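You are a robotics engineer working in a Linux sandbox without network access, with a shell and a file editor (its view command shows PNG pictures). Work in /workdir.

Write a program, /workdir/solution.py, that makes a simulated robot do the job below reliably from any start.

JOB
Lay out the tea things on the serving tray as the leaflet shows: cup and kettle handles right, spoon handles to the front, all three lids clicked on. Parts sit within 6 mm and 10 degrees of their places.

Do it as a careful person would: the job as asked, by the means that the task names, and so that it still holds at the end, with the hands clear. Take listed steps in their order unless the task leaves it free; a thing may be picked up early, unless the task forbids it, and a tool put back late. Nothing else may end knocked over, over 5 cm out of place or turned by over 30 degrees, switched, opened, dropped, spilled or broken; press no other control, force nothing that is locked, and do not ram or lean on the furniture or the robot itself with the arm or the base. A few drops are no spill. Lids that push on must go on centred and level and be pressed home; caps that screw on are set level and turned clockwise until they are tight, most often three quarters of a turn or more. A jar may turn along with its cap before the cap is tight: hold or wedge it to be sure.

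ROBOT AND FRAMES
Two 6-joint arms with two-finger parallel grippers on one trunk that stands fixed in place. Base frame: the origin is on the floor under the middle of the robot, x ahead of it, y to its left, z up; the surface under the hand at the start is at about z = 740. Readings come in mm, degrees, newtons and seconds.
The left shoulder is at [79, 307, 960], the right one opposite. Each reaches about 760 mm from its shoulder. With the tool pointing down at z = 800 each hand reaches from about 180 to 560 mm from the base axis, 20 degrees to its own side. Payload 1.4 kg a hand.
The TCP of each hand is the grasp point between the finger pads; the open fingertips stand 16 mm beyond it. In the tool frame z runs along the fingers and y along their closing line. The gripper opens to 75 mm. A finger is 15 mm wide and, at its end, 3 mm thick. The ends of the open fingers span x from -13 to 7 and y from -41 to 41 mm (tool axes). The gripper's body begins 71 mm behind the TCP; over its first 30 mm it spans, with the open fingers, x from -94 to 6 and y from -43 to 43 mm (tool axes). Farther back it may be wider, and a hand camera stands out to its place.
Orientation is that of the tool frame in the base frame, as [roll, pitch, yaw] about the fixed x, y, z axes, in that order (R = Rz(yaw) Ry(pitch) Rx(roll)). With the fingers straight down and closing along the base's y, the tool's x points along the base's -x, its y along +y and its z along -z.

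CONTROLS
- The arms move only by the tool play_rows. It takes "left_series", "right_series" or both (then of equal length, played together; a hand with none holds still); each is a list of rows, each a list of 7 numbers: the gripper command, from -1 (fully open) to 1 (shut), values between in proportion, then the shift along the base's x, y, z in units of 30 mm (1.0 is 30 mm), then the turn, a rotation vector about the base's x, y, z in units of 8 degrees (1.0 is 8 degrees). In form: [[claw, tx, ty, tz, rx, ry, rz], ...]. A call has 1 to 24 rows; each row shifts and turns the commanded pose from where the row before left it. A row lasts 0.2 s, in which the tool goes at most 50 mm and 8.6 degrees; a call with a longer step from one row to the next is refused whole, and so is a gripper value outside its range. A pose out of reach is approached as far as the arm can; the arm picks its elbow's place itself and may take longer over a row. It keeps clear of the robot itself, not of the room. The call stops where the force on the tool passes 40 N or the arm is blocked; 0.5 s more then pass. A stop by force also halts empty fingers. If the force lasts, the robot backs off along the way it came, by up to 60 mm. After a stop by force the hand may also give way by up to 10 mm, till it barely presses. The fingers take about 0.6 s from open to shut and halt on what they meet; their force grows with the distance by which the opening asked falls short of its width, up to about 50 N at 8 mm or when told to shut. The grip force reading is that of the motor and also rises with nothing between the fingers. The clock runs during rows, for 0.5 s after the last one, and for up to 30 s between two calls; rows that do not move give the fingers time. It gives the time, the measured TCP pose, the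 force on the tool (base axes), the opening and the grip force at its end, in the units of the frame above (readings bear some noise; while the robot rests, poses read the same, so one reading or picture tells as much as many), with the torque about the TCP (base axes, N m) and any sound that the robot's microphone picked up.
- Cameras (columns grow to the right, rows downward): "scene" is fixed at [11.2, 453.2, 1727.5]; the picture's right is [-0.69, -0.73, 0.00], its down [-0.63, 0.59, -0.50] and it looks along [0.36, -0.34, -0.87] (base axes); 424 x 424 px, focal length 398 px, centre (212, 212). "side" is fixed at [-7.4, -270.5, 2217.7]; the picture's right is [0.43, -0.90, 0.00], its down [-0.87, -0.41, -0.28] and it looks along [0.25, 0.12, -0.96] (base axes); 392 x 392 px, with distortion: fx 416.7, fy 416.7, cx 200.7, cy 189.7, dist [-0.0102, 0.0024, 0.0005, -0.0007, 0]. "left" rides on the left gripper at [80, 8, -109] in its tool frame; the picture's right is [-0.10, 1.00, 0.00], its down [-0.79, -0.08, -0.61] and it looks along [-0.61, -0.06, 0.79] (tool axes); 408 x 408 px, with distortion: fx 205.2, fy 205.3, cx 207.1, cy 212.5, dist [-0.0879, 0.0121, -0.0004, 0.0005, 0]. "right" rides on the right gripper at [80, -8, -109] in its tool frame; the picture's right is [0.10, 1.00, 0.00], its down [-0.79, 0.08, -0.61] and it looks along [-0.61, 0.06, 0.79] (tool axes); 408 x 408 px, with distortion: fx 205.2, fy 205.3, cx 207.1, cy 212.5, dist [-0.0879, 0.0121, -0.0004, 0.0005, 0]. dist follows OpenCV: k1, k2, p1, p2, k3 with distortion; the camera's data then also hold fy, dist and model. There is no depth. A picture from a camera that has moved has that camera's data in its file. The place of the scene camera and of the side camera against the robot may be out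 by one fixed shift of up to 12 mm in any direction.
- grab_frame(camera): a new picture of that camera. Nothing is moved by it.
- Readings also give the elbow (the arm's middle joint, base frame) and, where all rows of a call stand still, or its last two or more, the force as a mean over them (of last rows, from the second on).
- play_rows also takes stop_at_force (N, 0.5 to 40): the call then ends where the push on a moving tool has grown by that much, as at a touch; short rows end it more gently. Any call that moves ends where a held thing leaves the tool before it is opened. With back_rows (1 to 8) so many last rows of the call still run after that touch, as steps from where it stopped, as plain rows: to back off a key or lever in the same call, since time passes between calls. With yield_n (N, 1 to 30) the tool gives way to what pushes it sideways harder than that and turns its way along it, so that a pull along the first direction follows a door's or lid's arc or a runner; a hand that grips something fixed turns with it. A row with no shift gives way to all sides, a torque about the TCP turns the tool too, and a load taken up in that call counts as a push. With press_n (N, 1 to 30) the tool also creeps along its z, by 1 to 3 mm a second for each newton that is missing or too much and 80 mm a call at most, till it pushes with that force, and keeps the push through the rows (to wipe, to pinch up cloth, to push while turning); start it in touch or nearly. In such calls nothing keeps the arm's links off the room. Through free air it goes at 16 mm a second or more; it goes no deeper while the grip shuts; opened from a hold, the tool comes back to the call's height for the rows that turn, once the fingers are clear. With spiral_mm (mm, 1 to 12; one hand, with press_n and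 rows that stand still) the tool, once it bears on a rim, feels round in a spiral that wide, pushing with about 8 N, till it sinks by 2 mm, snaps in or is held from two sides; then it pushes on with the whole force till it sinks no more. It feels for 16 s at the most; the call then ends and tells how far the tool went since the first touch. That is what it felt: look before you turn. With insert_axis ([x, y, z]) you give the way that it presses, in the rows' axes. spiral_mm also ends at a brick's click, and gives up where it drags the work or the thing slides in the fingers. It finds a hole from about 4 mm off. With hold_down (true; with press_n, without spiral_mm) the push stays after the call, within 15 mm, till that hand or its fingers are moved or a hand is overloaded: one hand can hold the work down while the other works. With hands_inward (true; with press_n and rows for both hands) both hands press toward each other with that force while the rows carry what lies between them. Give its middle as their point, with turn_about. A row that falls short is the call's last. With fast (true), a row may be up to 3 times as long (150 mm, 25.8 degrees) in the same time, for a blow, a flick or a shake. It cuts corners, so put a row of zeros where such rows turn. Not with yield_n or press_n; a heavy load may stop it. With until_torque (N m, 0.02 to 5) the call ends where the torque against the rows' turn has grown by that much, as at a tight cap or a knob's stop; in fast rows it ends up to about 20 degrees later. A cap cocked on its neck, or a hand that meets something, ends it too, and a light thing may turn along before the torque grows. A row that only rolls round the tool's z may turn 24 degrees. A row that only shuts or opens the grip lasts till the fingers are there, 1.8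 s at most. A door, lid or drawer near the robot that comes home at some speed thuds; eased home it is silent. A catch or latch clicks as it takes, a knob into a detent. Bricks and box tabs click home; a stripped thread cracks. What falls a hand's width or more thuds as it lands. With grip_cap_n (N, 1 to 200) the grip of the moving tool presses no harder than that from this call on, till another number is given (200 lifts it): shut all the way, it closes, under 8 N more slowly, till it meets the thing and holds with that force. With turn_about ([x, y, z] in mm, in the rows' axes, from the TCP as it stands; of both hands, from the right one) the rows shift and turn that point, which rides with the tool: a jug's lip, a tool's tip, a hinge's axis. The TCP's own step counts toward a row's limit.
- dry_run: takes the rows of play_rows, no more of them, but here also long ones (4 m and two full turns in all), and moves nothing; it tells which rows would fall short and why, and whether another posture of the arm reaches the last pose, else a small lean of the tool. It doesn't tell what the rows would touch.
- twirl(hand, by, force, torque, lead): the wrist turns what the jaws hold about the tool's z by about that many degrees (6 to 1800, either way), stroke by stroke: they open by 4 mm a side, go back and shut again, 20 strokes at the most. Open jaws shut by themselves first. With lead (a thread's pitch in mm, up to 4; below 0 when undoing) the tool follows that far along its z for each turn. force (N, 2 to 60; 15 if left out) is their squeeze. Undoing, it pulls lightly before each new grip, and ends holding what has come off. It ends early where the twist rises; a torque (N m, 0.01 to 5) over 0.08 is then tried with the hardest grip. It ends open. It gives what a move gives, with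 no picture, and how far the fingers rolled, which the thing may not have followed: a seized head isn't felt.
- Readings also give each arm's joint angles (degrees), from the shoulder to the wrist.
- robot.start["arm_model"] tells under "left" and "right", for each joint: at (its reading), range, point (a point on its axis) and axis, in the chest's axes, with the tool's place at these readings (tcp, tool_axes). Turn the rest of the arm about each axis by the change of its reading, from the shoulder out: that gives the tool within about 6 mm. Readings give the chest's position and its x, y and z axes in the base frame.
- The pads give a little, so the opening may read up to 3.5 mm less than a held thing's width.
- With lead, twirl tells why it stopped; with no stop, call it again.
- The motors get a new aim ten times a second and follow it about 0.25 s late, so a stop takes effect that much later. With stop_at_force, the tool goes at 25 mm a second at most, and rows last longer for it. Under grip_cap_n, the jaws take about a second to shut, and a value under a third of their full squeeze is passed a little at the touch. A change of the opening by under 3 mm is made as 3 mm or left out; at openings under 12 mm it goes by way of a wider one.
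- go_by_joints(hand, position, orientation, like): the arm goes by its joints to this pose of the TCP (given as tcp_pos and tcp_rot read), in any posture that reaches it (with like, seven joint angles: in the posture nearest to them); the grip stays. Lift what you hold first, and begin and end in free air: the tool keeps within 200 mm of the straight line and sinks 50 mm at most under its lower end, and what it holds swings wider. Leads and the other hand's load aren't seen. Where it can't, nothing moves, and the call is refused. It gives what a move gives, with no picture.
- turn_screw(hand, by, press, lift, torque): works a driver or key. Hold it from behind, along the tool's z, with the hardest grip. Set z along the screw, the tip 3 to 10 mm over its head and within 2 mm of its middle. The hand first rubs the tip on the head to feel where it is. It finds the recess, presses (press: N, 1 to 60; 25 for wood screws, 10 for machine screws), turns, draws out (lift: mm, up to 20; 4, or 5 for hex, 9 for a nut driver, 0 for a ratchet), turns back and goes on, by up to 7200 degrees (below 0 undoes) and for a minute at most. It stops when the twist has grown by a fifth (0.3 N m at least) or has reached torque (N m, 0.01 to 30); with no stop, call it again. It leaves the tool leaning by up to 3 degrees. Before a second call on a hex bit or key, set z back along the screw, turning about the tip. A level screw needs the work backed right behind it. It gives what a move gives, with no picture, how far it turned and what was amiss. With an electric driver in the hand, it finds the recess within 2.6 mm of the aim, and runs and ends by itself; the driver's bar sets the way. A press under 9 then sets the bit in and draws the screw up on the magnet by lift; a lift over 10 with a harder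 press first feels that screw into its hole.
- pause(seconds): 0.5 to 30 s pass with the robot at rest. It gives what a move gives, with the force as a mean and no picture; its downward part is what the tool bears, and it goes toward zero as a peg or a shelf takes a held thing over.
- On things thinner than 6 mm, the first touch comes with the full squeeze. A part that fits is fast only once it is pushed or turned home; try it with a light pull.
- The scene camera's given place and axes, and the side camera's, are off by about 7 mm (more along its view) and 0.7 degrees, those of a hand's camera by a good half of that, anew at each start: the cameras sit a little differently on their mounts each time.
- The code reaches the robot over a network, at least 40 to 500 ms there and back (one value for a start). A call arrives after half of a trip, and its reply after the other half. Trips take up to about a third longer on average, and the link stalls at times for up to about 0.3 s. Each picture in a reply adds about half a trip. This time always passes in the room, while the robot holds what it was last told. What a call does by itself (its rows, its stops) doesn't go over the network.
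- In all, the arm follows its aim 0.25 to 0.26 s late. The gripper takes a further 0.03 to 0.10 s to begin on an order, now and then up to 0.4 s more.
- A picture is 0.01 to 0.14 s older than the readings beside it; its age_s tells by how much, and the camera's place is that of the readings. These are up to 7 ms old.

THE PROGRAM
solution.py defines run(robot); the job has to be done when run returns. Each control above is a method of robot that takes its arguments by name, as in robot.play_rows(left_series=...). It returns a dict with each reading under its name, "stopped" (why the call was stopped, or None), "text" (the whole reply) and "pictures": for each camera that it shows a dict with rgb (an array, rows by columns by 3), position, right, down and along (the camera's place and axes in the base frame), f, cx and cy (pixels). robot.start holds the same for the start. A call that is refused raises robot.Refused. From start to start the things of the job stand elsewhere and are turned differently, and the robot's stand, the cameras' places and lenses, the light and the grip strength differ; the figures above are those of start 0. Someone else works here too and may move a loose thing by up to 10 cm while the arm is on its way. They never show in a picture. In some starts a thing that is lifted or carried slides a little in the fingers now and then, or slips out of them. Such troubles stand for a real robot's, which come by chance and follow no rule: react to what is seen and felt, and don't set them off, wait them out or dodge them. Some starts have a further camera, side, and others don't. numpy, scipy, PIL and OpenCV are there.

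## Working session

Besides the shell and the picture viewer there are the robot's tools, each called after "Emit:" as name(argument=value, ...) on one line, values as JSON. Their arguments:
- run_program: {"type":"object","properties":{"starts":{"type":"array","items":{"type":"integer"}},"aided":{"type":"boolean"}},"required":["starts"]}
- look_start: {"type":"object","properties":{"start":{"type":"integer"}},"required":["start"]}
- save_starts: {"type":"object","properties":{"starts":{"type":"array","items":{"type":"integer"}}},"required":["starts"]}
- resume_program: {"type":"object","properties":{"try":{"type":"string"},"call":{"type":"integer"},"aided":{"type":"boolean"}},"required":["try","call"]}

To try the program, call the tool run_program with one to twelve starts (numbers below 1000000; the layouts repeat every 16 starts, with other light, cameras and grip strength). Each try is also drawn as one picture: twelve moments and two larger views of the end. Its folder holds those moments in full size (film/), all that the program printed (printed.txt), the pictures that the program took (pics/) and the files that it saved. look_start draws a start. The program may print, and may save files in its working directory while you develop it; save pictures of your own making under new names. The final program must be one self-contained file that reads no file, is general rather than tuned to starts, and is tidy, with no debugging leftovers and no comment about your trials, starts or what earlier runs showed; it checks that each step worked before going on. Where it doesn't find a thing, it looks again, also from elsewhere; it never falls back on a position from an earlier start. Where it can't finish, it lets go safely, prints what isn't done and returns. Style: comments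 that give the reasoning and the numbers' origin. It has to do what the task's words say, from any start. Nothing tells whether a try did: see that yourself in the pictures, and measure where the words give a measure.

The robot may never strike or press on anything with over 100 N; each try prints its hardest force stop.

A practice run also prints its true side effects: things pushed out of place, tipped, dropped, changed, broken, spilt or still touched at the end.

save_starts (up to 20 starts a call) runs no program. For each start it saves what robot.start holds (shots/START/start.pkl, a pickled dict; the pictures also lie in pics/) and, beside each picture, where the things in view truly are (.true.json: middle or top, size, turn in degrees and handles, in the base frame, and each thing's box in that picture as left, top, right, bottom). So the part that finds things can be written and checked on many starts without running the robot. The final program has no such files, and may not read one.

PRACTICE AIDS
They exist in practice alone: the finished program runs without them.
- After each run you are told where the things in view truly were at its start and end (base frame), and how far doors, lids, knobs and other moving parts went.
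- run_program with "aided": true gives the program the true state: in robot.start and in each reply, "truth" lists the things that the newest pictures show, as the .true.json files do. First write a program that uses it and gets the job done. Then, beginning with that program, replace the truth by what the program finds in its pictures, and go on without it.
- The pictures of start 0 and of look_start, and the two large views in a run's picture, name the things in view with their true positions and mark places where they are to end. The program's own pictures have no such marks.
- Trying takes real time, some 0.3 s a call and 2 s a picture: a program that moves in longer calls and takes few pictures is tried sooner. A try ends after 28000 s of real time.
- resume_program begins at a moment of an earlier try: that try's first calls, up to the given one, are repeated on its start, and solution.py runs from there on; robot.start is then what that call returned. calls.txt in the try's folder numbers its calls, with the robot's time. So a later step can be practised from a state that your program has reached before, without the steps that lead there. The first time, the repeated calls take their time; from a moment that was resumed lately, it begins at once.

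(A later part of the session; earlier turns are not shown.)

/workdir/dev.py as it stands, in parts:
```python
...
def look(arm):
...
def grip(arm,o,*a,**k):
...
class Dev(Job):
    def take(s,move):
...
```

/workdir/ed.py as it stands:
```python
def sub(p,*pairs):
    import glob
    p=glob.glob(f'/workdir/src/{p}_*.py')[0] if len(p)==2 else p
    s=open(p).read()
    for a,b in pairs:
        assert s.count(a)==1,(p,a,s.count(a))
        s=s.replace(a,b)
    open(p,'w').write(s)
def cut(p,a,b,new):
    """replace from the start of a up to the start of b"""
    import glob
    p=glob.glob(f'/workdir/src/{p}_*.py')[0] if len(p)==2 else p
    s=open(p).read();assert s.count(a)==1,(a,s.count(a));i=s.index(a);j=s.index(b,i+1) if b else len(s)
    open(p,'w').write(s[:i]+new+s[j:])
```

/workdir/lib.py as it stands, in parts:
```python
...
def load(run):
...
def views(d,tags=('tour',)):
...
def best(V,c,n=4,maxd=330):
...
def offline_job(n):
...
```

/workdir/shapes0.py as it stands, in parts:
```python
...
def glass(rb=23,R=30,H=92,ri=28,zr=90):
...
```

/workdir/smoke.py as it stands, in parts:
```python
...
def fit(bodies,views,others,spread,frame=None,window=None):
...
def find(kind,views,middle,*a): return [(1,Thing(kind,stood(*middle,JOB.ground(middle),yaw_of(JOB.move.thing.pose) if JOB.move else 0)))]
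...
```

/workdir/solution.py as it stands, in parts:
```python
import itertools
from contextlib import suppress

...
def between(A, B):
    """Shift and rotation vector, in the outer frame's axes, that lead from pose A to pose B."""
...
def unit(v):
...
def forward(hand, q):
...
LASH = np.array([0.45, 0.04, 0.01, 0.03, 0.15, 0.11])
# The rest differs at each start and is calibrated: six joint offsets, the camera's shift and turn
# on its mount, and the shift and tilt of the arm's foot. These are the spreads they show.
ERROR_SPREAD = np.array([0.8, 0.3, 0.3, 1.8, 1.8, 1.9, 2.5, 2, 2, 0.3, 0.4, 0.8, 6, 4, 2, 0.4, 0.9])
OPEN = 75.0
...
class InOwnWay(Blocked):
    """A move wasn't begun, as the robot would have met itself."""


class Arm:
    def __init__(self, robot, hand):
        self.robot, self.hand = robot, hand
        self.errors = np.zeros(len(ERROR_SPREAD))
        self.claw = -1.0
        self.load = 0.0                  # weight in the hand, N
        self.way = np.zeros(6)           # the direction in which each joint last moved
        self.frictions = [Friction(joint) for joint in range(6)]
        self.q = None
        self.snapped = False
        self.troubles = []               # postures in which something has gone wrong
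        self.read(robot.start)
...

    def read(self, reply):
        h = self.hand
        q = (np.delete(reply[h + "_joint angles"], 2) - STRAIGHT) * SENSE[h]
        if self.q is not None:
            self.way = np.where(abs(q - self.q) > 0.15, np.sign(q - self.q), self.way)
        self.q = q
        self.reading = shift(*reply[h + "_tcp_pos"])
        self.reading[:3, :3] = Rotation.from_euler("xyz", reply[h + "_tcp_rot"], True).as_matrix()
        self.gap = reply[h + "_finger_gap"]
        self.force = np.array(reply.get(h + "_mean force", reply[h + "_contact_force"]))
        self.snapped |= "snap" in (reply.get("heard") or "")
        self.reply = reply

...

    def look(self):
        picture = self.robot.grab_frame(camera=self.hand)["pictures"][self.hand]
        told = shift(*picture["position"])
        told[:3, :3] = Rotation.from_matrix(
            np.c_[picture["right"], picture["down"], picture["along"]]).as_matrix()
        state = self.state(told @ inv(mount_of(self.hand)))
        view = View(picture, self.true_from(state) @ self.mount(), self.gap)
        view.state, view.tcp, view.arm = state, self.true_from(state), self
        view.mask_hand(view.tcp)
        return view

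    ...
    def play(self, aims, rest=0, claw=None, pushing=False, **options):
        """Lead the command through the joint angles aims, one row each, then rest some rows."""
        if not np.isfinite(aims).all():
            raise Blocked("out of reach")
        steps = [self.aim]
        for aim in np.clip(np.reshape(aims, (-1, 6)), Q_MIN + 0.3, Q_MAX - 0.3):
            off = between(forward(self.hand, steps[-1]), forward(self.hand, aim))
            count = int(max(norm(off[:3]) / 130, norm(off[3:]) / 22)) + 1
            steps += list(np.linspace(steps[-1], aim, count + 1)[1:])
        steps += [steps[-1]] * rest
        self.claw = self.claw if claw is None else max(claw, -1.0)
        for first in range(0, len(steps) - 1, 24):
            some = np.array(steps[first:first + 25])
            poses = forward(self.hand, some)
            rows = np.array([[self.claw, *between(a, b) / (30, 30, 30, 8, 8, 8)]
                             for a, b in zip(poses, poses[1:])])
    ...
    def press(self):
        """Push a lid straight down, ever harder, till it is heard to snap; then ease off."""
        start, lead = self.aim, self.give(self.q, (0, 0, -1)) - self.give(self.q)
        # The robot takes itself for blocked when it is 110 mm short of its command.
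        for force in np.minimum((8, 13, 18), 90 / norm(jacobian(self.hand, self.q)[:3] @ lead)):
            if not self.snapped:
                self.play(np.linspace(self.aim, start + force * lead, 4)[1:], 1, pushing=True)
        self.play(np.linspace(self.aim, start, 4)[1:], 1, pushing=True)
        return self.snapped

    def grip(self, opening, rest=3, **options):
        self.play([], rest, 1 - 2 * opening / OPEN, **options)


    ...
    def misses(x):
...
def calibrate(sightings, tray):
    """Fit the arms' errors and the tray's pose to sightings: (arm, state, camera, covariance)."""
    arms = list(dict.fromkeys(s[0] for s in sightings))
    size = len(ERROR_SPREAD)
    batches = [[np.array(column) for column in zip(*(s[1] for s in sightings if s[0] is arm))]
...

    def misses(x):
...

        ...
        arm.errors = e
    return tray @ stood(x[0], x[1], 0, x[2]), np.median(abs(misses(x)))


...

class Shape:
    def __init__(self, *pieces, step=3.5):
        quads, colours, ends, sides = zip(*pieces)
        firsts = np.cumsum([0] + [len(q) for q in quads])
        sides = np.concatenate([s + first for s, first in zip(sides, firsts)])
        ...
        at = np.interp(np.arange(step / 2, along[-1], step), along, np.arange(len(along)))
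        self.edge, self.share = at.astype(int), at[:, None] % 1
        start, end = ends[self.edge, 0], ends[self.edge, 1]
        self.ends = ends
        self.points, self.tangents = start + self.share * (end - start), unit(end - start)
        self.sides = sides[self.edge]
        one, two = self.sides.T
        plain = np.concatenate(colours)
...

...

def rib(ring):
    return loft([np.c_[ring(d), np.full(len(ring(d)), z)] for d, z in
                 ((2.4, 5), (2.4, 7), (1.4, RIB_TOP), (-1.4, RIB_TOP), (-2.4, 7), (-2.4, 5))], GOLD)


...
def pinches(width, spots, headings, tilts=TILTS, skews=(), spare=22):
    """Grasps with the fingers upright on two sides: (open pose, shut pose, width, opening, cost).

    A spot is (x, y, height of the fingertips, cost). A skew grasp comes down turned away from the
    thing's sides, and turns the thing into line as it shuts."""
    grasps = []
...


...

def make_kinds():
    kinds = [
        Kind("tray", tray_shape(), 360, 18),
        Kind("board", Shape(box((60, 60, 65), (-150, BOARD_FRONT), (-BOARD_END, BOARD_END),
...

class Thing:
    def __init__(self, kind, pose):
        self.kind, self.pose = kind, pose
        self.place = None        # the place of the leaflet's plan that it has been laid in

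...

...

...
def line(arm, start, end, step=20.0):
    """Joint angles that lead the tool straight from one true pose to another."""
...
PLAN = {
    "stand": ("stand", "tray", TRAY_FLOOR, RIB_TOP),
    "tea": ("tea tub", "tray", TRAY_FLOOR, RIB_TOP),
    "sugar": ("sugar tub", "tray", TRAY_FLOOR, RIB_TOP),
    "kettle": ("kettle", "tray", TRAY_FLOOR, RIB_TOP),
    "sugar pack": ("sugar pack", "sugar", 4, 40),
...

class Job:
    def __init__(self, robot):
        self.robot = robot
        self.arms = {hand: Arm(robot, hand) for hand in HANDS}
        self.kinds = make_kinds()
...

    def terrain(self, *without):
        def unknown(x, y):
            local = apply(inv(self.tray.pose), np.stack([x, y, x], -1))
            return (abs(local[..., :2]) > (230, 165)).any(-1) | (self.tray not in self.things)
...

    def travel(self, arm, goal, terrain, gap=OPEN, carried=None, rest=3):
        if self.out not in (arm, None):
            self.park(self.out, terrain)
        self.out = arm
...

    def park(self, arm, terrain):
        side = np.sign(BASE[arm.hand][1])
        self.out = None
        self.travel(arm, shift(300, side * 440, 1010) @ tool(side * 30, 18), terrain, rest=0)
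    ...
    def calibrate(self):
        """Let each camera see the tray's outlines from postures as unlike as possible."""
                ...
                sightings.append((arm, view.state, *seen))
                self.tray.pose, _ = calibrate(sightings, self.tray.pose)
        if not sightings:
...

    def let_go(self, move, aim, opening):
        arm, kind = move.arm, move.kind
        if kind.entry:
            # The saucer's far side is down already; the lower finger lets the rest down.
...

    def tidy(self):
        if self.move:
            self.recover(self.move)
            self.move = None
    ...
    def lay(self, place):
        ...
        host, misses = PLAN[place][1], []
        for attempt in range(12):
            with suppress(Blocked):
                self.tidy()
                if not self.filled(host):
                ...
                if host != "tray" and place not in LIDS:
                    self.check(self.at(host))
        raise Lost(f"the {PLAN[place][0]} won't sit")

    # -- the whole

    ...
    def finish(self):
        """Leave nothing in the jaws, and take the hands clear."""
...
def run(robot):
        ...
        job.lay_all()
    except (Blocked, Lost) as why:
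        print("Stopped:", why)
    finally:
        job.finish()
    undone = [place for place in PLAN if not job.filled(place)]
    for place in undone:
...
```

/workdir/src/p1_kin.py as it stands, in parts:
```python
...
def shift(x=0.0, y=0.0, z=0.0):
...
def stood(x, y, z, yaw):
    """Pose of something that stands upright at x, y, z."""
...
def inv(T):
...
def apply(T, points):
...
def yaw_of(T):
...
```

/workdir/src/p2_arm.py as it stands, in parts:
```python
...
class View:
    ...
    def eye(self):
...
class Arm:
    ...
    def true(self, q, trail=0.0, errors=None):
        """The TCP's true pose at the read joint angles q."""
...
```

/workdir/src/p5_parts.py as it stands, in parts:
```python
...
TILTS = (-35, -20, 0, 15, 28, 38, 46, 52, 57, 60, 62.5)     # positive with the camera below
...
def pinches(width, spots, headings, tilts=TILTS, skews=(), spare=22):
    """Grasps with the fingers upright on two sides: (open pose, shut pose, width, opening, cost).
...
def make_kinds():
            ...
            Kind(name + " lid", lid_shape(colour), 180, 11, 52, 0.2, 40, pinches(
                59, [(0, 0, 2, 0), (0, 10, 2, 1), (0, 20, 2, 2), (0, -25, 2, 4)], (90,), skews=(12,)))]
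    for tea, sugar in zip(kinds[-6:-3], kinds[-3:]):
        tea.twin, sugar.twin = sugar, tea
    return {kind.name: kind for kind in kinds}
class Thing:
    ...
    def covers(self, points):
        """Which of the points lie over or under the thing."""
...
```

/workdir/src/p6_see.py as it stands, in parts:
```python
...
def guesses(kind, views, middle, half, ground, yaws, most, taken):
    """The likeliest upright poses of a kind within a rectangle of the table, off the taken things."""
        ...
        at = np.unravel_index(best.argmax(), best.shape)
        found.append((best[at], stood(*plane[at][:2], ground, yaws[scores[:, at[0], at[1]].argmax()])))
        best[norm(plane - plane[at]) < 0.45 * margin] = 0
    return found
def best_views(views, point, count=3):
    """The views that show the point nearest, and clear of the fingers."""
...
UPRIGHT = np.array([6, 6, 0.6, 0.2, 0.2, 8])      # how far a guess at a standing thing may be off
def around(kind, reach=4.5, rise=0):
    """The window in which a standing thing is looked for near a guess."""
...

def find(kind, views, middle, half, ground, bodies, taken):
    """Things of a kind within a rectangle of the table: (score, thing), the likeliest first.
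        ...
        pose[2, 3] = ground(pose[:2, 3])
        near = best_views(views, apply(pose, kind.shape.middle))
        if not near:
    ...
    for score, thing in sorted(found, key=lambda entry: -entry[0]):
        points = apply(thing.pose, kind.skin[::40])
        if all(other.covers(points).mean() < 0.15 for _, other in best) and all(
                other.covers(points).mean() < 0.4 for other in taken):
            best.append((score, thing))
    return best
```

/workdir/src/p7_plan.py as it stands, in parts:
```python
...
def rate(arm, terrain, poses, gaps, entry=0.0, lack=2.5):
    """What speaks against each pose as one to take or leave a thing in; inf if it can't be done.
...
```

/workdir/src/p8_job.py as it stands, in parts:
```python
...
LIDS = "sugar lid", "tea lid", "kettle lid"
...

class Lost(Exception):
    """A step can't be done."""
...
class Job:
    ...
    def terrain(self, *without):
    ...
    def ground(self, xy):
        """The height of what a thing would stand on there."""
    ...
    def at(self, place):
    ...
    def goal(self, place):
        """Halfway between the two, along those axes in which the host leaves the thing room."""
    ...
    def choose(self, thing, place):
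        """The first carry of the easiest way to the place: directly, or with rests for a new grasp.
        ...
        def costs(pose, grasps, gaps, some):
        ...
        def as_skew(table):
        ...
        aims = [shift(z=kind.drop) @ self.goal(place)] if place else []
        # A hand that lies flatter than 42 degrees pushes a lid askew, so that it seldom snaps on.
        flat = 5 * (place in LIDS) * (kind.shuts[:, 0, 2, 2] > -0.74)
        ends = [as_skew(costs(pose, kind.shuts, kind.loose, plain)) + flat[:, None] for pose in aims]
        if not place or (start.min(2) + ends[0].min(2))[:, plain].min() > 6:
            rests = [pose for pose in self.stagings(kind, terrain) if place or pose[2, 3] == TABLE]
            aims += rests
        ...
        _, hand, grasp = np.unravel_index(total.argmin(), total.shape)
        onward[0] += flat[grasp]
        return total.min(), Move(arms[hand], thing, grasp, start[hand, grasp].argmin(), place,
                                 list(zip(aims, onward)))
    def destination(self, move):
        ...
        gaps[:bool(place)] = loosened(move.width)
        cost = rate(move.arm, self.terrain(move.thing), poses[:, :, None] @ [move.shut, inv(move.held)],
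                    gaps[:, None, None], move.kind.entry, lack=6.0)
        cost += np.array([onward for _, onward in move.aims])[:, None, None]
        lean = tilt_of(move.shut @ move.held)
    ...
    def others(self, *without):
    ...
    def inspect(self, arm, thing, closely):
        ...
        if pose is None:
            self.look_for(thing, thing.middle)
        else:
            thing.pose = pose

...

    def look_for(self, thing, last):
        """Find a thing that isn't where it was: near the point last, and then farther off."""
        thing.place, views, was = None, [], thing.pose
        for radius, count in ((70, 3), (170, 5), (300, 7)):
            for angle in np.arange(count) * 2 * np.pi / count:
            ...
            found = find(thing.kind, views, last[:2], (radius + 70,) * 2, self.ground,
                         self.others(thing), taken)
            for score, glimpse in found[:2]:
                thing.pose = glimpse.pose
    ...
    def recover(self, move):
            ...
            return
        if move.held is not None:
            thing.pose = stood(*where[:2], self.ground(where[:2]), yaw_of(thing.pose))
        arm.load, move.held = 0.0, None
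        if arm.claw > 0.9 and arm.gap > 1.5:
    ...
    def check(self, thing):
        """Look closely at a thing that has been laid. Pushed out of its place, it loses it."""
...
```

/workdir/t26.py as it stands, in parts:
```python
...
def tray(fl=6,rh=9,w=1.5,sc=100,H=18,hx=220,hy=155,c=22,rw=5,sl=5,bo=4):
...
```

```bash
cd /workdir && cp -r src src_bak_c && cat > /tmp/e1.py <<'EOF'
from ed import *
cut('p6','def find(kind, views','        near = best_views(views, apply(pose, kind.shape.middle))','''def find(kind, views, middle, half, ground, bodies, taken, hints=()):
    """Things of a kind within a rectangle of the table: (score, thing), the likeliest first.

    ground tells the height that a thing stands at, and the bodies may hide it. The taken things leave
    no room for it, but near the poses hints, where it may stand on one of them."""
    round_body = kind.name in ("cup", "kettle", "stand") or not kind.period
    yaws = [0] if round_body else np.arange(0, kind.period, max(300 / kind.shape.radius, 4))
    most = 10 if kind.name in ("spoon", "sweet") else 4
    poses = [shift(z=ground(pose[:2, 3]) - pose[2, 3]) @ pose
             for pose in guesses(kind, views, middle, half, ground(middle), yaws, most, taken)]
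    for pose in hints:
        near = best_views(views, apply(pose, kind.shape.middle))
        if near:
            poses.append(fit([(kind.shape, pose)], near, bodies, 2 * UPRIGHT, window=around(kind, 15))[0])
    found = []
    for pose in poses:
''')
sub('p6',('''        found.append((best[at], stood(*plane[at][:2], ground, yaws[scores[:, at[0], at[1]].argmax()])))
''','''        found.append(stood(*plane[at][:2], ground, yaws[scores[:, at[0], at[1]].argmax()]))
'''),
('''        points = apply(thing.pose, kind.skin[::40])
        if all(other.covers(points).mean() < 0.15 for _, other in best) and all(
                other.covers(points).mean() < 0.4 for other in taken):
''','''        points = apply(thing.pose, kind.skin[::40])
        beside = [other for other in taken if not hints or other.pose[2, 3] > thing.pose[2, 3] - 2]
        if all(other.covers(points).mean() < 0.15 for _, other in best) and all(
                other.covers(points).mean() < 0.4 for other in beside):
'''))
sub('p8',('''    def look_for(self, thing, last):
        """Find a thing that isn't where it was: near the point last, and then farther off."""
        thing.place, views, was = None, [], thing.pose
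''','''    def look_for(self, thing, *hints):
        """Find a thing that isn't where it was: near there or at the poses hints, and then farther off."""
        thing.place, views, was, last = None, [], thing.pose, thing.middle
'''),
('''                         self.others(thing), taken)
            for score''','''                         self.others(thing), taken, [was, *hints])
            for score'''),
('''            self.look_for(thing, thing.middle)
        else:''','''            self.look_for(thing)
        else:'''),
('''                self.look_for(thing, thing.middle)
            if not things''','''                self.look_for(thing)
            if not things'''),
('''        if move.held is not None:
            thing.pose = stood(*where[:2], self.ground(where[:2]), yaw_of(thing.pose))
''','''        hints = []
        if move.held is not None:
            # It has fallen under the hand: perhaps back to where it stood, or already into its place.
            thing.pose = stood(*where[:2], self.ground(where[:2]), yaw_of(thing.pose))
            hints = [move.origin] + ([self.goal(move.place)] if move.place else [])
'''),
('''        self.look_for(thing, thing.middle)

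    def tidy''','''        self.look_for(thing, *hints)

    def tidy'''),
# flat hands
('''class Lost(Exception):''','''def pushes_askew(hands, place):
    """What speaks against these poses of the hand: flatter than 42 degrees, it shoves a lid off its seat."""
    return 8 * (place in LIDS) * (hands[..., 2, 2] > -0.74)


class Lost(Exception):'''),
('''        # A hand that lies flatter than 42 degrees pushes a lid askew, so that it seldom snaps on.
        flat = 5 * (place in LIDS) * (kind.shuts[:, 0, 2, 2] > -0.74)
        ends = [as_skew(costs(pose, kind.shuts, kind.loose, plain)) + flat[:, None] for pose in aims]
        if not place or (start.min(2) + ends[0].min(2))[:, plain].min() > 6:
''','''        ends = [as_skew(costs(pose, kind.shuts, kind.loose, plain) + pushes_askew(kind.shuts, place))
                for pose in aims]
        # A lid may need a rest in any case, should it swing in the jaws.
        if not place or place in LIDS or (start.min(2) + ends[0].min(2))[:, plain].min() > 6:
'''),
('''        onward[0] += flat[grasp]
''',''),
('''        cost = rate(move.arm, self.terrain(move.thing), poses[:, :, None] @ [move.shut, inv(move.held)],
                    gaps[:, None, None], move.kind.entry, lack=6.0)
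''','''        hands = poses[:, :, None] @ [move.shut, inv(move.held)]
        cost = rate(move.arm, self.terrain(move.thing), hands, gaps[:, None, None], move.kind.entry, lack=6.0)
        cost[0] += pushes_askew(hands[0], place)
'''),
)
EOF
python3 /tmp/e1.py 2>&1 || PYTHONPATH=. python3 /tmp/e1.py; grep -n "look_for" src/*.py; ls shots | head -30; python3 -c "
import json,glob
f=sorted(glob.glob('/workdir/shots/3/pics/*scene*.true.json'))[0]
d=json.load(open(f));print(type(d), d.keys() if isinstance(d,dict) else len(d));print(str(d)[:900])"; cat smoke.py | head -60
```

```text
src/p8_job.py:421:            self.look_for(thing)
src/p8_job.py:434:    def look_for(self, thing, *hints):
src/p8_job.py:690:        self.look_for(thing, *hints)
src/p8_job.py:718:                self.look_for(thing)
0
1
10
11
12
13
14
15
2
3
4
5
6
7
8
9
<class 'dict'> dict_keys(['time_s', 'things'])
{'time_s': 0.0, 'things': [{'name': 'serving tray', 'centre': [302.0, 45.0, 749.0], 'size': [440.0, 310.0, 18.0], 'yaw': -90.0, 'tilt': 0, 'foot_top_z': [740.0, 758.0], 'box': [156, 111, 307, 224]}, {'name': 'small guest kettle', 'centre': [458.0, 501.0, 810.0], 'size': [175.0, 120.0, 132.0], 'yaw': -81.0, 'tilt': 0, 'foot_top_z': [744.0, 876.0], 'handles': [[470.0, 426.0, 820.0]], 'box': [328, 75, 366, 123]}, {'name': 'small fluted glass', 'centre': [281.0, 530.0, 790.0], 'size': [60.0, 58.0, 92.0], 'yaw': -81.0, 'tilt': 0, 'foot_top_z': [744.0, 836.0], 'box': [300, 69, 318, 97]}, {'name': 'banded napkin pack', 'centre': [314.0, 423.0, 777.0], 'size': [100.0, 21.0, 66.0], 'yaw': 9.0, 'tilt': 0, 'foot_top_z': [744.0, 810.0], 'box': [286, 91, 315, 113]}, {'name': 'rimmed cork coaster', 'centre': [377.0, -518.0, 746.0], 'size': [68.0, 68.0, 13.0], 'yaw': 113.0, 'tilt': 0, 'foot_top_z': [74
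"""smoke.py layouts... : whole job on a kinematic robot with perfect sight; random noise exercises the retries (NOISE=1)"""
from lib import *
import os,traceback
NOISE=float(os.environ.get('NOISE',0));rng=np.random.default_rng(int(os.environ.get('SEED',0)))
class F2(Fake):
    def play_rows(s,**k):
        r=Fake.play_rows(s,**k);h='left' if 'left_series' in k else 'right';c=k[h+'_series'][-1][0];m=JOB.move
        g=(1-c)/2*75
        if c>.9 and m: g=m.width-1
        s.r[h+'_finger_gap']=r[h+'_finger_gap']=g;s.calls+=1;return r
    def dry_run(s,**k): return dict(text='every row is in reach')
    calls=0
def fit(bodies,views,others,spread,frame=None,window=None):
    P=bodies[0][1]
    if NOISE and np.array_equal(spread,SET_DOWN) and rng.random()<.3: P=shift(*rng.normal(0,5,2))@P
    return P,.5,100
def likeness(*a): return 1.
def find(kind,views,middle,*a): return [(1,Thing(kind,stood(*middle,JOB.ground(middle),yaw_of(JOB.move.thing.pose) if JOB.move else 0)))]
import lib;lib.fit=fit;lib.likeness=likeness;lib.find=find
Arm.commands=lambda s,q,way:np.reshape(q,(-1,6))
Arm.learn=lambda *a,**k:None
Arm.state=lambda s,reading=None:(s.q,0*s.q,s.reading if reading is None else reading)
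Arm.give=lambda s,q,push=(0,0,0):jacobian(s.hand,q)[:3].T@np.array(push,float)*1e-5
_p=Arm.press
def press(a):
    _p(a);a.snapped=rng.random()>.5*NOISE;return a.snapped
Arm.press=press
EV=[]
def bi(s,m='own way'): Exception.__init__(s,m);EV.append(m[:18])
Blocked.__init__=bi
_t=Job.take
def take(s,m):
    EV.append(1);r=_t(s,m)
    if NOISE and rng.random()<.1: raise Blocked('test')
    return r
Job.take=take
for n in map(int,sys.argv[1:]):
    job,d,V=offline_job(n);job.robot=F2(n);JOB=job
    for h in HANDS: job.arms[h].robot=job.robot
    job.things=[Thing(job.kinds[a],P) for a,P in pickle.load(open(f'v/things{n}.pkl','rb'))];job.tray=job.things[0];job.surveyed=True
    off=job.tray.pose[0,3]-[t for t in d['truth'] if 'tray' in t['name']][0]['centre'][0]
    for t in job.things: t.pose=shift(-off)@t.pose
    for a in job.arms.values(): a.errors=a.errors-off*(np.arange(17)==12)
    job.park(job.arms['left'],job.terrain());job.park(job.arms['right'],job.terrain());out=[];t0=time.time()
    def lay(place,depth=[0]):
        EV.clear()
        try: Job.lay(job,place)
        except Lost as e: out.append(f'{place} LOST {e} {EV[:4]}');raise
        if EV!=[1]: out.append(f"{place}*{EV.count(1)}"+''.join(f' [{e}]' for e in EV if e!=1))
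    job.lay=lay
    try: job.lay_all();job.finish();out.append(f'undone {[p for p in PLAN if not job.filled(p)]}')
    except Exception: print(traceback.format_exc()[-700:])
    print(n,f'{time.time()-t0:.0f}s',job.robot.calls,', '.join(out),flush=True)
```

```bash
cd /workdir && cat lib.py | head -50; cat bumps.py | head -30; cat ev.py
```

```text
import pickle,sys,numpy as np,cv2
def load(run):
    return pickle.load(open(f'/workdir/runs/{run}/log.pkl','rb'))
def sheet(ims,path,cols=4,s=1.0,labels=None):
    ims=[cv2.resize(np.ascontiguousarray(np.clip(i,0,255).astype(np.uint8)[...,::-1]),None,fx=s,fy=s,interpolation=cv2.INTER_CUBIC if s>1 else cv2.INTER_AREA) for i in ims]
    h=max(i.shape[0] for i in ims);w=max(i.shape[1] for i in ims)
    rows=-(-len(ims)//cols);out=np.zeros((rows*h,cols*w,3),np.uint8)
    for k,i in enumerate(ims):
        if labels is not None: cv2.putText(i,str(labels[k]),(3,14),0,.5,(0,0,255),1)
        out[k//cols*h:k//cols*h+i.shape[0],k%cols*w:k%cols*w+i.shape[1]]=i
    cv2.imwrite(path,out)
import glob
for _f in sorted(glob.glob('/workdir/src/p[1-8]_*.py')): exec(compile(open(_f).read(),_f,'exec'))
def views(d,tags=('tour',)):
    out=[]
    for i,l in enumerate(d['log']):
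        if l['tag'] in tags:
            v=View(dict(l['pic'],rgb=l['rgb']),l['pose'],l['gap']);v.i=i;v.hand=l['h'];v.state=l['state'];a=Arm.__new__(Arm);a.hand=l['h'];a.errors=d['errors'][l['h']];v.pose=a.true_from(v.state)@a.mount();v.tcp=a.true_from(v.state);v.mask_hand(v.tcp);out.append(v)
    return out
def virt(v,c,half=60,n=400,up=(0,0,1)):
    """virtual pinhole aimed at c"""
    c=np.asarray(c,float);z=unit(c-v.eye);x=unit(np.cross(z,up));y=np.cross(z,x)
    P=np.eye(4);P[:3,:3]=np.c_[x,y,z];P[:3,3]=v.eye
    f=n/2/half*norm(c-v.eye)
    u,w=np.meshgrid(np.arange(n)-n/2+.5,np.arange(n)-n/2+.5)
    pts=v.eye+(u[...,None]*x+w[...,None]*y)/f*200+z*200
    uv=v.project(pts).astype(np.float32)
    im=cv2.remap(v.rgb,uv,None,cv2.INTER_CUBIC)
    return View(dict(rgb=im,f=f,cx=n/2,cy=n/2),P)
def draw(v,im,pts,col=(255,0,0),closed=False):
    uv=v.project(np.asarray(pts,float));cv2.polylines(im,[np.round(uv*16).astype(np.int32)],closed,col,1,cv2.LINE_AA,4)
def dots(v,im,pts,col=(255,0,0),r=1):
    for p in v.project(np.asarray(pts,float)).reshape(-1,2): cv2.circle(im,tuple(np.round(p*16).astype(int).tolist()),int(r*16),col,-1,cv2.LINE_AA,4)
def best(V,c,n=4,maxd=330):
    c=np.asarray(c,float);o=[]
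    for v in V:
        uv=v.project(c);d=norm(c-v.eye)
        if 70<uv[0]<340 and 50<uv[1]<165 and d<maxd and (c-v.eye)@v.pose[:3,2]>0: o.append((d,v))
    return [v for d,v in sorted(o,key=lambda t:t[0])[:n]]
def bright(im,g=None):
    g=g or 235/np.percentile(im,99)
    return np.ascontiguousarray((np.clip(im*g/255,0,1)**.8*255).astype(np.uint8))
def truth(d,name,key='truth'):
    return [t for t in d[key] if name in t['name']]

def overlay(v,shape,pose,others=(),half=None,n=300,g=1.3):
    c=apply(pose,shape.middle);w=virt(v,c,half or shape.radius*1.1,n);im=bright(w.rgb,g)
    i,p,nn,st=outline(shape,pose,v,list(others));dots(w,im,p,(255,0,0),.7);return im

class Fake:
"""bumps.py RUN... : things that moved while another was being handled"""
from lib import *
import re
TN={'kettle':'guest kettle','glass':'glass','napkin pack':'napkin pack','coaster':'coaster','stand':'napkin stand','saucer':'saucer','cup':'cup','spoon':'spoon','tea tub':'tea tub','sugar tub':'sugar tub','tea pack':'bag pack','sugar pack':'sachet'}
for r in sys.argv[1:]:
    d=load(r);ev=[]
    for l in open(f'runs/{r}/log.txt'):
        m=re.match(r'\[(\d+) \d+s\] +(take (.*?) at|put (\w+)|grip (\d+)|stands|REVIEW|POKE|LOOK FOR|high|CHECK)',l)
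        if m: ev.append((int(m[1]),m[2]))
    last={};out=[]
    for i,l in enumerate(d['log']):
        T=l['truth'] or [];tray=[t for t in T if 'tray' in t['name']]
        seen={}
        for t in T: seen.setdefault(t['name'],[]).append(t)
        for name,ts in seen.items():
            for t in ts:
                c=np.array(t['centre']);olds=last.setdefault(name,[])
                k=min(range(len(olds)),key=lambda k:norm(olds[k][0]-c),default=None)
                dd=norm(olds[k][0]-c) if k is not None else 999
                if dd>25: olds.append((c,l['n'],t['yaw']));continue
                n0=olds[k][1];takes=[e for e in ev if e[1].startswith('take') and e[0]<=l['n']]
                cur=[e[1][5:-3] for e in takes if e[0]>=n0]+[e[1][5:-3] for e in takes if e[0]<n0][-1:]
                if dd>2.3 and not any(TN.get(x,'#') in name for x in cur):
                    out.append(f"{name.split()[-2][:5]} {name.split()[-1]} {dd:.0f}mm {n0}-{l['n']} {'/'.join(cur[-2:])}[{[e[1].split()[0] for e in ev if e[0]<l['n']][-1:]}]".replace("['",'').replace("']",''))
                olds[k]=(c,l['n'],t['yaw'])
    print(r,'; '.join(out))
"""ev.py RUN... : true end offsets (tray frame), from the last truth in the log"""
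from lib import *
TN={'kettle':'kettle','glass':'glass','napkin pack':'napkin pack','coaster':'coaster','stand':'napkin stand','saucer':'saucer','cup':'cup','spoon':'spoon','tea tub':'tea tub','sugar tub':'sugar tub','tea pack':'bag pack','sugar pack':'sachet'}
PER={'kettle':360,'cup':360,'spoon':360,'glass':0,'coaster':0,'saucer':0}
def offsets(T,yaw_est=None):
    t=[t for t in T if 'tray' in t['name']][0];y=t['yaw'] if yaw_est is None else t['yaw']+np.clip(wrap(yaw_est-t['yaw']),-.5,.5)
    tt=stood(*t['centre'][:2],TABLE,y);out={}
    for place,(name,host,foot,_) in PLAN.items():
        if name not in TN: continue
        xy=np.array({**RINGS,**FRAMES}[place if host=='tray' else host][:2]);G=tt@shift(xy[0]+.8,xy[1]+(2.3 if xy[1]>0 else .9));o=[]
        for t in T:
            if TN[name] in t['name']:
                P=stood(*t['centre'][:2],0,t['yaw'])@shift({'kettle':-22.5,'cup':-13.3}.get(name,0));D=inv(G)@P
                o.append((norm(D[:2,3]),D[:2,3],wrap(yaw_of(D),PER.get(name,180) or 1e-3),t.get('tilt',0),t['centre'][2]))
        if o: out[place]=min(o,key=lambda e:e[0])
    return out
def report(off,lim=4):
    s=[]
    for p,(d,xy,yaw,tilt,z) in off.items():
        h=PLAN[p][1];dh=norm(xy-off[h][1]) if h in off else 0
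        if max(d,dh)>lim or abs(yaw)>5 or tilt>3: s.append(f"{p} {d:.1f}"+(f"/{dh:.1f}" if h!='tray' else '')+(f" yaw {yaw:.0f}" if abs(yaw)>5 else '')+(f" tilt {tilt}" if tilt>3 else ''))
    return f"{len(off)}: "+', '.join(s)
if __name__=='__main__':
    ALL={}
    for r in sys.argv[1:]:
        d=pickle.load(open(f'runs/{r}/log.pkl','rb'));T={}
        last=d.get('truth') or d['log'][-1]['truth']
        off=offsets(last,yaw_of(d['tray']));print(r,report(off))
        for p,v in off.items(): ALL.setdefault(p,[]).append([*v[1],v[2]])
    if len(sys.argv)>4:
        for p,v in ALL.items():
            v=np.array(v);v=v[norm(v[:,:2])<12];print(f'{p:13s} mean',v.mean(0).round(1),'sd',v.std(0).round(1))
```

```bash
cd /workdir && sed -n 50,90p lib.py; cat > t85.py <<'EOF'
from lib import *
r='045_start124';d=load(r);C=pickle.load(open(f'runs/{r}/check.pkl','rb'))
st=pickle.loads(C['glass']);kinds=make_kinds()
job=Job.__new__(Job);job.kinds=kinds;job.things=[];job.board=kinds['board'].shape,np.eye(4)
for a,P,pl in st['things']: job.things.append(Thing(kinds[a],P));job.things[-1].place=pl
job.tray=job.things[0];glass=[t for t in job.things if t.kind.name=='glass'][0]
V={v.i:v for v in views(d,('run',)) if 183<=v.i<=185}
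print([(i,d['log'][i]['n']) for i in V])
was=stood(285,-42,746,0);origin=stood(281,-37,752,0)
taken=[t for t in job.things if t.kind.name not in('basket','tray') and t is not glass]
for h in ([was],[was,origin],[was,shift(8,8)@origin]):
    print([(round(s,2),t.pose[:3,3].round(1)) for s,t in find(glass.kind,list(V.values()),was[:2,3],(140,140),job.ground,job.others(glass),taken,h)])
EOF
OMP_NUM_THREADS=1 timeout 100 python3 t85.py
```

```text
class Fake:
    """kinematic stand-in for the robot"""
    class Refused(Exception): pass
    def __init__(s,n=0):
        s.start=pickle.load(open(f'/workdir/shots/{n}/start.pkl','rb'));s.r=dict(s.start);s.r['stopped']=None;s.r['t']=0
        s.T={h:Arm(s,h).reading for h in HANDS}
    def _set(s,h,T):
        s.T[h]=T;q=inverse(h,T);s.r[h+'_joint angles']=np.insert(q*SENSE[h]+STRAIGHT,2,0);s.r[h+'_tcp_pos']=T[:3,3];s.r[h+'_tcp_rot']=Rotation.from_matrix(T[:3,:3]).as_euler('xyz',True);return dict(s.r)
    def go_by_joints(s,hand,position,orientation):
        T=shift(*position);T[:3,:3]=Rotation.from_euler('xyz',orientation,True).as_matrix();return s._set(hand,T)
    def play_rows(s,fast=False,**k):
        h='left' if 'left_series' in k else 'right';T=s.T[h].copy()
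        for r in k[h+'_series']:
            r=np.array(r);assert norm(r[1:4])*30<=(150 if fast else 50) and norm(r[4:])*8<=(25.8 if fast else 8.6)
            T[:3,3]+=r[1:4]*30;T[:3,:3]=nudge([0,0,0,*r[4:]*8])[:3,:3]@T[:3,:3];s.r['t']+=.2
        s.r['t']+=.8
        return s._set(h,T)
    def grab_frame(s,camera):
        p=dict(s.start['pictures'][camera]);C=s.T[camera]@mount_of(camera);p.update(position=C[:3,3],right=C[:3,0],down=C[:3,1],along=C[:3,2]);return dict(pictures={camera:p})

import json,time
def survey_data(n):
    r=glob.glob(f'/workdir/runs/01[012]_start{n}')[0].split('/')[-1];d=load(r);return d,views(d,('survey',))
NAMES={'kettle':'kettle','glass':'glass','napkin pack':'napkin pack','coaster':'coaster','stand':'napkin stand','saucer':'saucer','cup':'cup','spoon':'spoon','tea tub':'tea tub','sugar tub':'sugar tub','tea pack':'bag pack','sugar pack':'sachet','tray':'tray'}
def true_poses(T):
    out={}
    for k,s in NAMES.items():
        for t in T:
            if s in t['name']:
                P=stood(t['centre'][0],t['centre'][1],t['foot_top_z'][0],t['yaw'])
                if k=='kettle': P=P@shift(-22.5)
                if k=='cup': P=P@shift(-13.3)
                out.setdefault(k,[]).append(P)
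    return out
def offline_job(n):
    d,V=survey_data(n);job=Job(Fake(n))
    for h in HANDS: job.arms[h].errors=d['errors'][h]
    job.tray.pose=d['tray'];job.things=[job.tray]
    return job,d,V
def describe(G):
    z=G[:3,2];return f"tilt {np.degrees(np.arccos(-z[2]))*(1 if G[2,0]<=0 else -1):.0f} at {np.round(G[:3,3]).astype(int).tolist()}"
[(183, 824), (184, 826), (185, 828)]
[(np.float64(0.14), array([407.5,  69.1, 746. ])), (np.float64(0.1), array([292.1,  47.6, 745.9])), (np.float64(0.1), array([328.3,   1.4, 746.1])), (np.float64(0.09), array([325. , -68.8, 746. ]))]
[(np.float64(0.32), array([284.2, -33.5, 750.8])), (np.float64(0.14), array([407.5,  69.1, 746. ])), (np.float64(0.1), array([292.1,  47.6, 745.9])), (np.float64(0.1), array([328.3,   1.4, 746.1]))]
[(np.float64(0.32), array([284.2, -33.5, 750.7])), (np.float64(0.14), array([407.5,  69.1, 746. ])), (np.float64(0.1), array([292.1,  47.6, 745.9])), (np.float64(0.1), array([328.3,   1.4, 746.1]))]
```

```bash
cd /workdir && cat > /tmp/e2.py <<'EOF'
from ed import *
sub('p1',('import itertools\n','''"""Lays out the tea things on the serving tray as the leaflet shows.

1. The hand cameras look at the tray's gold outlines from many postures. That tells where the tray
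   is, and how far the hands truly are from where they are read.
2. They look the table over, and a model of each thing is fitted to the edges in the pictures.
3. The leaflet's steps are taken in their order. Each thing is looked at before it is gripped, in
   the jaws, and after it has been set down; a lid has to be heard snapping on. What doesn't sit
   is taken again, and what has moved or fallen is looked for.
4. The tray is looked over once more, and the hands go clear.
"""

import itertools
'''))
sub('p2',('''# The rest differs at each start and is calibrated: six joint offsets, the camera's shift and turn
# on its mount, and the shift and tilt of the arm's foot. These are the spreads they show.
''','''# The rest has to be calibrated on the spot: six joint offsets, the camera's shift and turn on its
# mount, and the shift and tilt of the arm's foot. These are their spreads, in mm and degrees.
'''),
('''    def look(self):
''','''    def look(self):
        """A picture from this hand's camera, with the poses that the camera and the tool truly had."""
'''),
('''    def read(self, reply):
''','''    def read(self, reply):
        """Take in the readings of a reply."""
'''),
('''    def grip(self, opening, rest=3, **options):
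''','''    def grip(self, opening, rest=3, **options):
        """Move the fingers alone; three rows are the 0.6 s that they take."""
'''),
('''        # The robot takes itself for blocked when''','''        # The forces (N) are within what push fits take, and come on top of the joints' friction.
        # The robot takes itself for blocked when'''),
('''            off = between(forward(self.hand, steps[-1]), forward(self.hand, aim))
''','''            # Even a fast row may be only 150 mm and 25.8 degrees long.
            off = between(forward(self.hand, steps[-1]), forward(self.hand, aim))
'''),
)
sub('p3',('''    return tray @ stood(x[0], x[1], 0, x[2]), np.median(abs(misses(x)))''','''    return tray @ stood(x[0], x[1], 0, x[2])'''),
('''    """Fit the arms' errors and the tray's pose to sightings: (arm, state, camera, covariance)."""''',
 '''    """Fit the arms' errors to sightings of the tray: (arm, state, camera, covariance). Gives its pose."""'''))
sub('p4',('''        self.edge, self.share = at.astype(int), at[:, None] % 1
        start, end = ends[self.edge, 0], ends[self.edge, 1]
        self.ends = ends
        self.points, self.tangents = start + self.share * (end - start), unit(end - start)
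        self.sides = sides[self.edge]
''','''        edge, share = at.astype(int), at[:, None] % 1
        start, end = ends[edge, 0], ends[edge, 1]
        self.points, self.tangents = start + share * (end - start), unit(end - start)
        self.sides = sides[edge]
'''),
('''class Shape:
''','''class Shape:
    """Lofted pieces as one body, with points along its edges that are step mm apart."""

'''))
sub('p5',('''class Thing:
''','''class Thing:
    """One thing in the room, and where it was last seen."""

'''),
('''def rib(ring):
''','''def rib(ring):
    """One of the tray's raised outlines; ring(d) gives its corners, d mm outside its middle line."""
'''))
sub('p8',('self.tray.pose, _ = calibrate(','self.tray.pose = calibrate('),
('''class Job:
''','''class Job:
    """What is known of the table, and the steps that lay the tray."""

'''),
('''    def terrain(self, *without):
''','''    def terrain(self, *without):
        """The map of heights. Until the table has been looked over, only the tray is known to be bare."""
'''),
('''    def travel(self, arm, goal, terrain, gap=OPEN, carried=None, rest=3):
''','''    def travel(self, arm, goal, terrain, gap=OPEN, carried=None, rest=3):
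        """Go through free air to the pose goal. One arm is out at a time, so the two never meet."""
'''),
('''    def park(self, arm, terrain):
''','''    def park(self, arm, terrain):
        """Take the hand up and out to its own side, 270 mm above the table."""
'''),
('''    def let_go(self, move, aim, opening):
''','''    def let_go(self, move, aim, opening):
        """Open the jaws no wider than is needed, and leave the thing behind."""
'''),
('''    def tidy(self):
''','''    def tidy(self):
        """See to a carry that was broken off."""
'''),
('''        for attempt in range(12):
            with suppress(Blocked):
''','''        for attempt in range(12):
            try:
'''),
('''                    self.check(self.at(host))
        raise Lost''','''                    self.check(self.at(host))
            except Blocked as why:
                print(f"The {PLAN[place][0]} needs another go:", why)
        raise Lost'''),
('''    except (Blocked, Lost) as why:
        print("Stopped:", why)
    finally:
        job.finish()
''','''    except Exception as why:
        # Whatever the cause, the hands still have to be emptied and taken clear.
        print("Stopped:", repr(why))
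    job.finish()
'''),
)
sub('p2',('''    """A move wasn't begun, as the robot would have met itself."""
''','''    """A move wasn't begun, as the robot would have met itself."""

    def __str__(self):
        return "the robot is in its own way"
'''),('''class Arm:
''','''class Arm:
    """One arm. It is planned in joint angles, and moved by rows that stand for them."""

'''))
EOF
PYTHONPATH=. python3 /tmp/e2.py && cat src/p[1-8]_*.py > solution.py && python3 -m pyflakes solution.py 2>&1 | head; grep -n "\.ends\|\.share\|\.edge\b" src/*.py dev.py lib.py; (OMP_NUM_THREADS=1 NOISE=1 timeout 300 python3 smoke.py 0 3 6 9 > s1.txt 2>&1 & OMP_NUM_THREADS=1 timeout 300 python3 smoke.py 1 4 7 11 12 > s2.txt 2>&1; wait); grep -v "another go" s1.txt s2.txt | cut -c1-400
```

```text
python3.13: No module named pyflakes
s1.txt:0 75s 574 tea*3, kettle*2, tea pack*2, sugar lid*2, kettle lid*2, right saucer*2, left saucer*4 [test], left spoon*3, right spoon*2, undone []
s1.txt:3 84s 703 sugar*2, sugar pack*2, tea pack*3 [test], tea lid LOST the tea lid is out of reach [1], kettle lid*3, right saucer*3, left saucer*2, sweet*4 [test] [test], left spoon*2, right spoon*7 [test] [test], tea lid LOST the tea lid is out of reach [], right cup*2 [test], tea lid LOST the tea lid is out of reach [], undone ['tea lid']
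s1.txt:6 53s 621 stand*3 [test], sugar pack*2 [test], tea lid*2, left saucer*3 [test], coaster*3 [test], left spoon*5 [test], right spoon*2, left saucer*3, left cup*4, undone []
s1.txt:9 73s 797 stand*3 [test], sugar*4, napkins*2 [test], sugar lid*7, tea lid*2, right saucer*2, left spoon*7 [test] [test], right spoon*3 [test], left saucer*2, right cup*2, undone []
s2.txt:1 62s 441 sugar lid*2, tea lid*2, right saucer*3, left saucer*3, left spoon*2, right spoon*2, undone []
s2.txt:4 47s 386 tea lid*2, right saucer*2, sweet*2, left spoon*2, right spoon*2, undone []
s2.txt:7 36s 388 sugar*2, tea lid*2, right saucer*2, left spoon*2, right spoon*2, undone []
s2.txt:11 45s 382 right saucer*3, left spoon*2, right spoon*2, undone []
s2.txt:12 35s 429 stand*2, tea*2, kettle*2, tea pack*2 [out of reach], sugar lid*2, tea lid*2, left spoon*2, right spoon*2, undone []
```

```bash
cd /workdir && cat > t86.py <<'EOF'
from lib import *
def laid(n,upto):
    job,d,V=offline_job(n)
    job.things=[Thing(job.kinds[a],P) for a,P in pickle.load(open(f'v/things{n}.pkl','rb'))];job.tray=job.things[0];job.surveyed=True
    off=job.tray.pose[0,3]-[t for t in d['truth'] if 'tray' in t['name']][0]['centre'][0]
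    for t in job.things: t.pose=shift(-off)@t.pose
    for a in job.arms.values(): a.errors=a.errors-off*(np.arange(17)==12)
    for p in list(PLAN)[:list(PLAN).index(upto)+1]:
        t=next(t for t in job.things if t.kind.name==PLAN[p][0] and not t.place);t.pose=job.goal(p);t.place=p
    return job
if __name__=='__main__':
  for n in map(int,sys.argv[2:]):
    place=sys.argv[1];job=laid(n,place);t=job.at(place);G=t.pose;t.place=None;job.stagings=lambda *a:[]
    print(n,place,job.tray.pose[:2,3].round(),round(float(yaw_of(job.tray.pose))))
    for dy in (-10,0,10):
        row=[]
        for dx in (-12,-8,-4,0,4,8,12):
            t.pose=G@shift(dx,dy,3);c,m=job.choose(t,place);row.append(f'{c:5.1f}')
        print('  ',*row)
EOF
(OMP_NUM_THREADS=1 timeout 200 python3 t86.py "tea lid" 3 0 6 > s1.txt & OMP_NUM_THREADS=1 timeout 200 python3 t86.py "sugar lid" 3 0 6 > s2.txt; wait); cat s1.txt s2.txt
```

```text
3 tea lid [302.  45.] -90
     8.1   6.2   6.2   6.2   6.2  21.1  21.1
    25.0   6.2   6.2   6.2   6.2   inf  32.9
    29.4  10.4  10.4  10.4   6.2   inf   inf
0 tea lid [318.  44.] -91
     6.1   6.1   6.1   6.1   6.2  21.8  12.1
    25.7   6.1   6.1   6.1   6.1  43.1  43.0
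    29.6  10.4  10.4  10.4   6.2  32.5   inf
6 tea lid [389.  59.] -90
     6.1   6.1   6.1   6.1   6.1  12.1  20.8
    24.8   6.1   6.1   6.1   6.1  12.1   inf
     inf   inf   inf  24.7   7.2  16.3   inf
3 sugar lid [302.  45.] -90
    22.7   4.2   4.2   4.5   4.6   5.3  17.2
    22.7   3.5   3.6   3.9   3.9   4.7  23.5
    22.6   3.5   3.5   3.6   3.7   4.1  23.9
0 sugar lid [318.  44.] -91
    16.3   4.4   4.7   4.7   5.5   5.5  17.2
    22.9   3.7   4.0   4.0   4.8   4.8  24.9
    10.1   3.6   3.7   3.9   4.1   4.3  24.3
6 sugar lid [389.  59.] -90
    16.2  16.2  16.2  16.2  16.2  16.4  16.6
    29.4  10.5  14.0  16.4  16.4  16.7  16.7
    28.7   9.7   9.8  10.2  10.4  11.3  14.9
```

```bash
cd /workdir && cat > /tmp/e3.py <<'EOF'
from ed import *
sub('p5',('''                59, [(0, 0, 2, 0), (0, 10, 2, 1), (0, 20, 2, 2), (0, -25, 2, 4)], (90,), skews=(12,)))]
''','''                59, [(0, 0, 2, 0), (0, 10, 2, 1), (0, 20, 2, 2), (0, -25, 2, 4)], (90,), skews=(12,))
                + pinches(59, [(0, 0, 4.5, 12), (0, 20, 4.5, 14)], (90,), TILTS[:6], spare=6))]
'''))
EOF
PYTHONPATH=. python3 /tmp/e3.py; (OMP_NUM_THREADS=1 timeout 200 python3 t86.py "tea lid" 3 0 > s1.txt & OMP_NUM_THREADS=1 timeout 200 python3 t86.py "tea lid" 6 9 > s2.txt; wait); cat s1.txt s2.txt
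```

```text
3 tea lid [302.  45.] -90
     8.1   6.2   6.2   6.2   6.2  21.1  21.1
    25.0   6.2   6.2   6.2   6.2  21.6  32.9
    21.6  10.4  10.4  10.4   6.2  21.5   inf
0 tea lid [318.  44.] -91
     6.1   6.1   6.1   6.1   6.2  21.6  12.1
    25.7   6.1   6.1   6.1   6.1  21.6  21.7
    21.7  10.4  10.4  10.4   6.2  21.6   inf
6 tea lid [389.  59.] -90
     6.1   6.1   6.1   6.1   6.1  12.1  20.8
    24.8   6.1   6.1   6.1   6.1  12.1   inf
     inf   inf   inf  24.7   7.2  16.3   inf
9 tea lid [375.  81.] -90
     6.1   6.1   6.1   6.1   6.1  22.3  32.0
    12.1   6.1   6.1   6.1   6.1  34.0   inf
    34.0  34.1  23.7  12.2   6.1  34.2   inf
```

```bash
cd /workdir && cat > /tmp/e3.py <<'EOF'
from ed import *
sub('p5',('''(90,), TILTS[:6], spare=6))]
''','''(90,), spare=6))]
'''),
('''    """Grasps with the fingers upright on two sides: (open pose, shut pose, width, opening, cost).

    A spot is (x, y, height of the fingertips, cost). A skew grasp comes down turned away from the
    thing's sides, and turns the thing into line as it shuts."""''','''    """Grasps with the fingers upright on two sides: (open pose, shut pose, width, opening, cost).

    A spot is (x, y, height of the fingertips, cost); the jaws open by spare more than the width. A skew
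    grasp comes down turned away from the thing's sides, and turns the thing into line as it shuts."""'''),
('''def make_kinds():
''','''def make_kinds():
    """All kinds by name. Grasps near a thing's middle cost least; the dear ones are for tight corners."""
'''))
EOF
PYTHONPATH=. python3 /tmp/e3.py; (OMP_NUM_THREADS=1 timeout 200 python3 t86.py "tea lid" 6 9 > s2.txt & OMP_NUM_THREADS=1 NOISE=1 timeout 200 python3 smoke.py 3 > s1.txt; wait); grep -v "another go" s1.txt; cat s2.txt; cat src/p[1-8]_*.py > solution.py; python3 -c "import ast;ast.parse(open('/workdir/solution.py').read())"
```

```text
3 78s 588 tea*3, kettle*2, sugar pack*2, tea pack*2, sugar lid*2, tea lid*2, right saucer*3, left saucer*3 [test], coaster*2 [test], right spoon*3, undone []
6 tea lid [389.  59.] -90
     6.1   6.1   6.1   6.1   6.1  12.1  20.8
    24.8   6.1   6.1   6.1   6.1  12.1   inf
     inf   inf   inf  24.7   7.2  16.3   inf
9 tea lid [375.  81.] -90
     6.1   6.1   6.1   6.1   6.1  22.3  32.0
    12.1   6.1   6.1   6.1   6.1  27.6   inf
    34.0  34.1  23.7  12.2   6.1  28.1   inf
```

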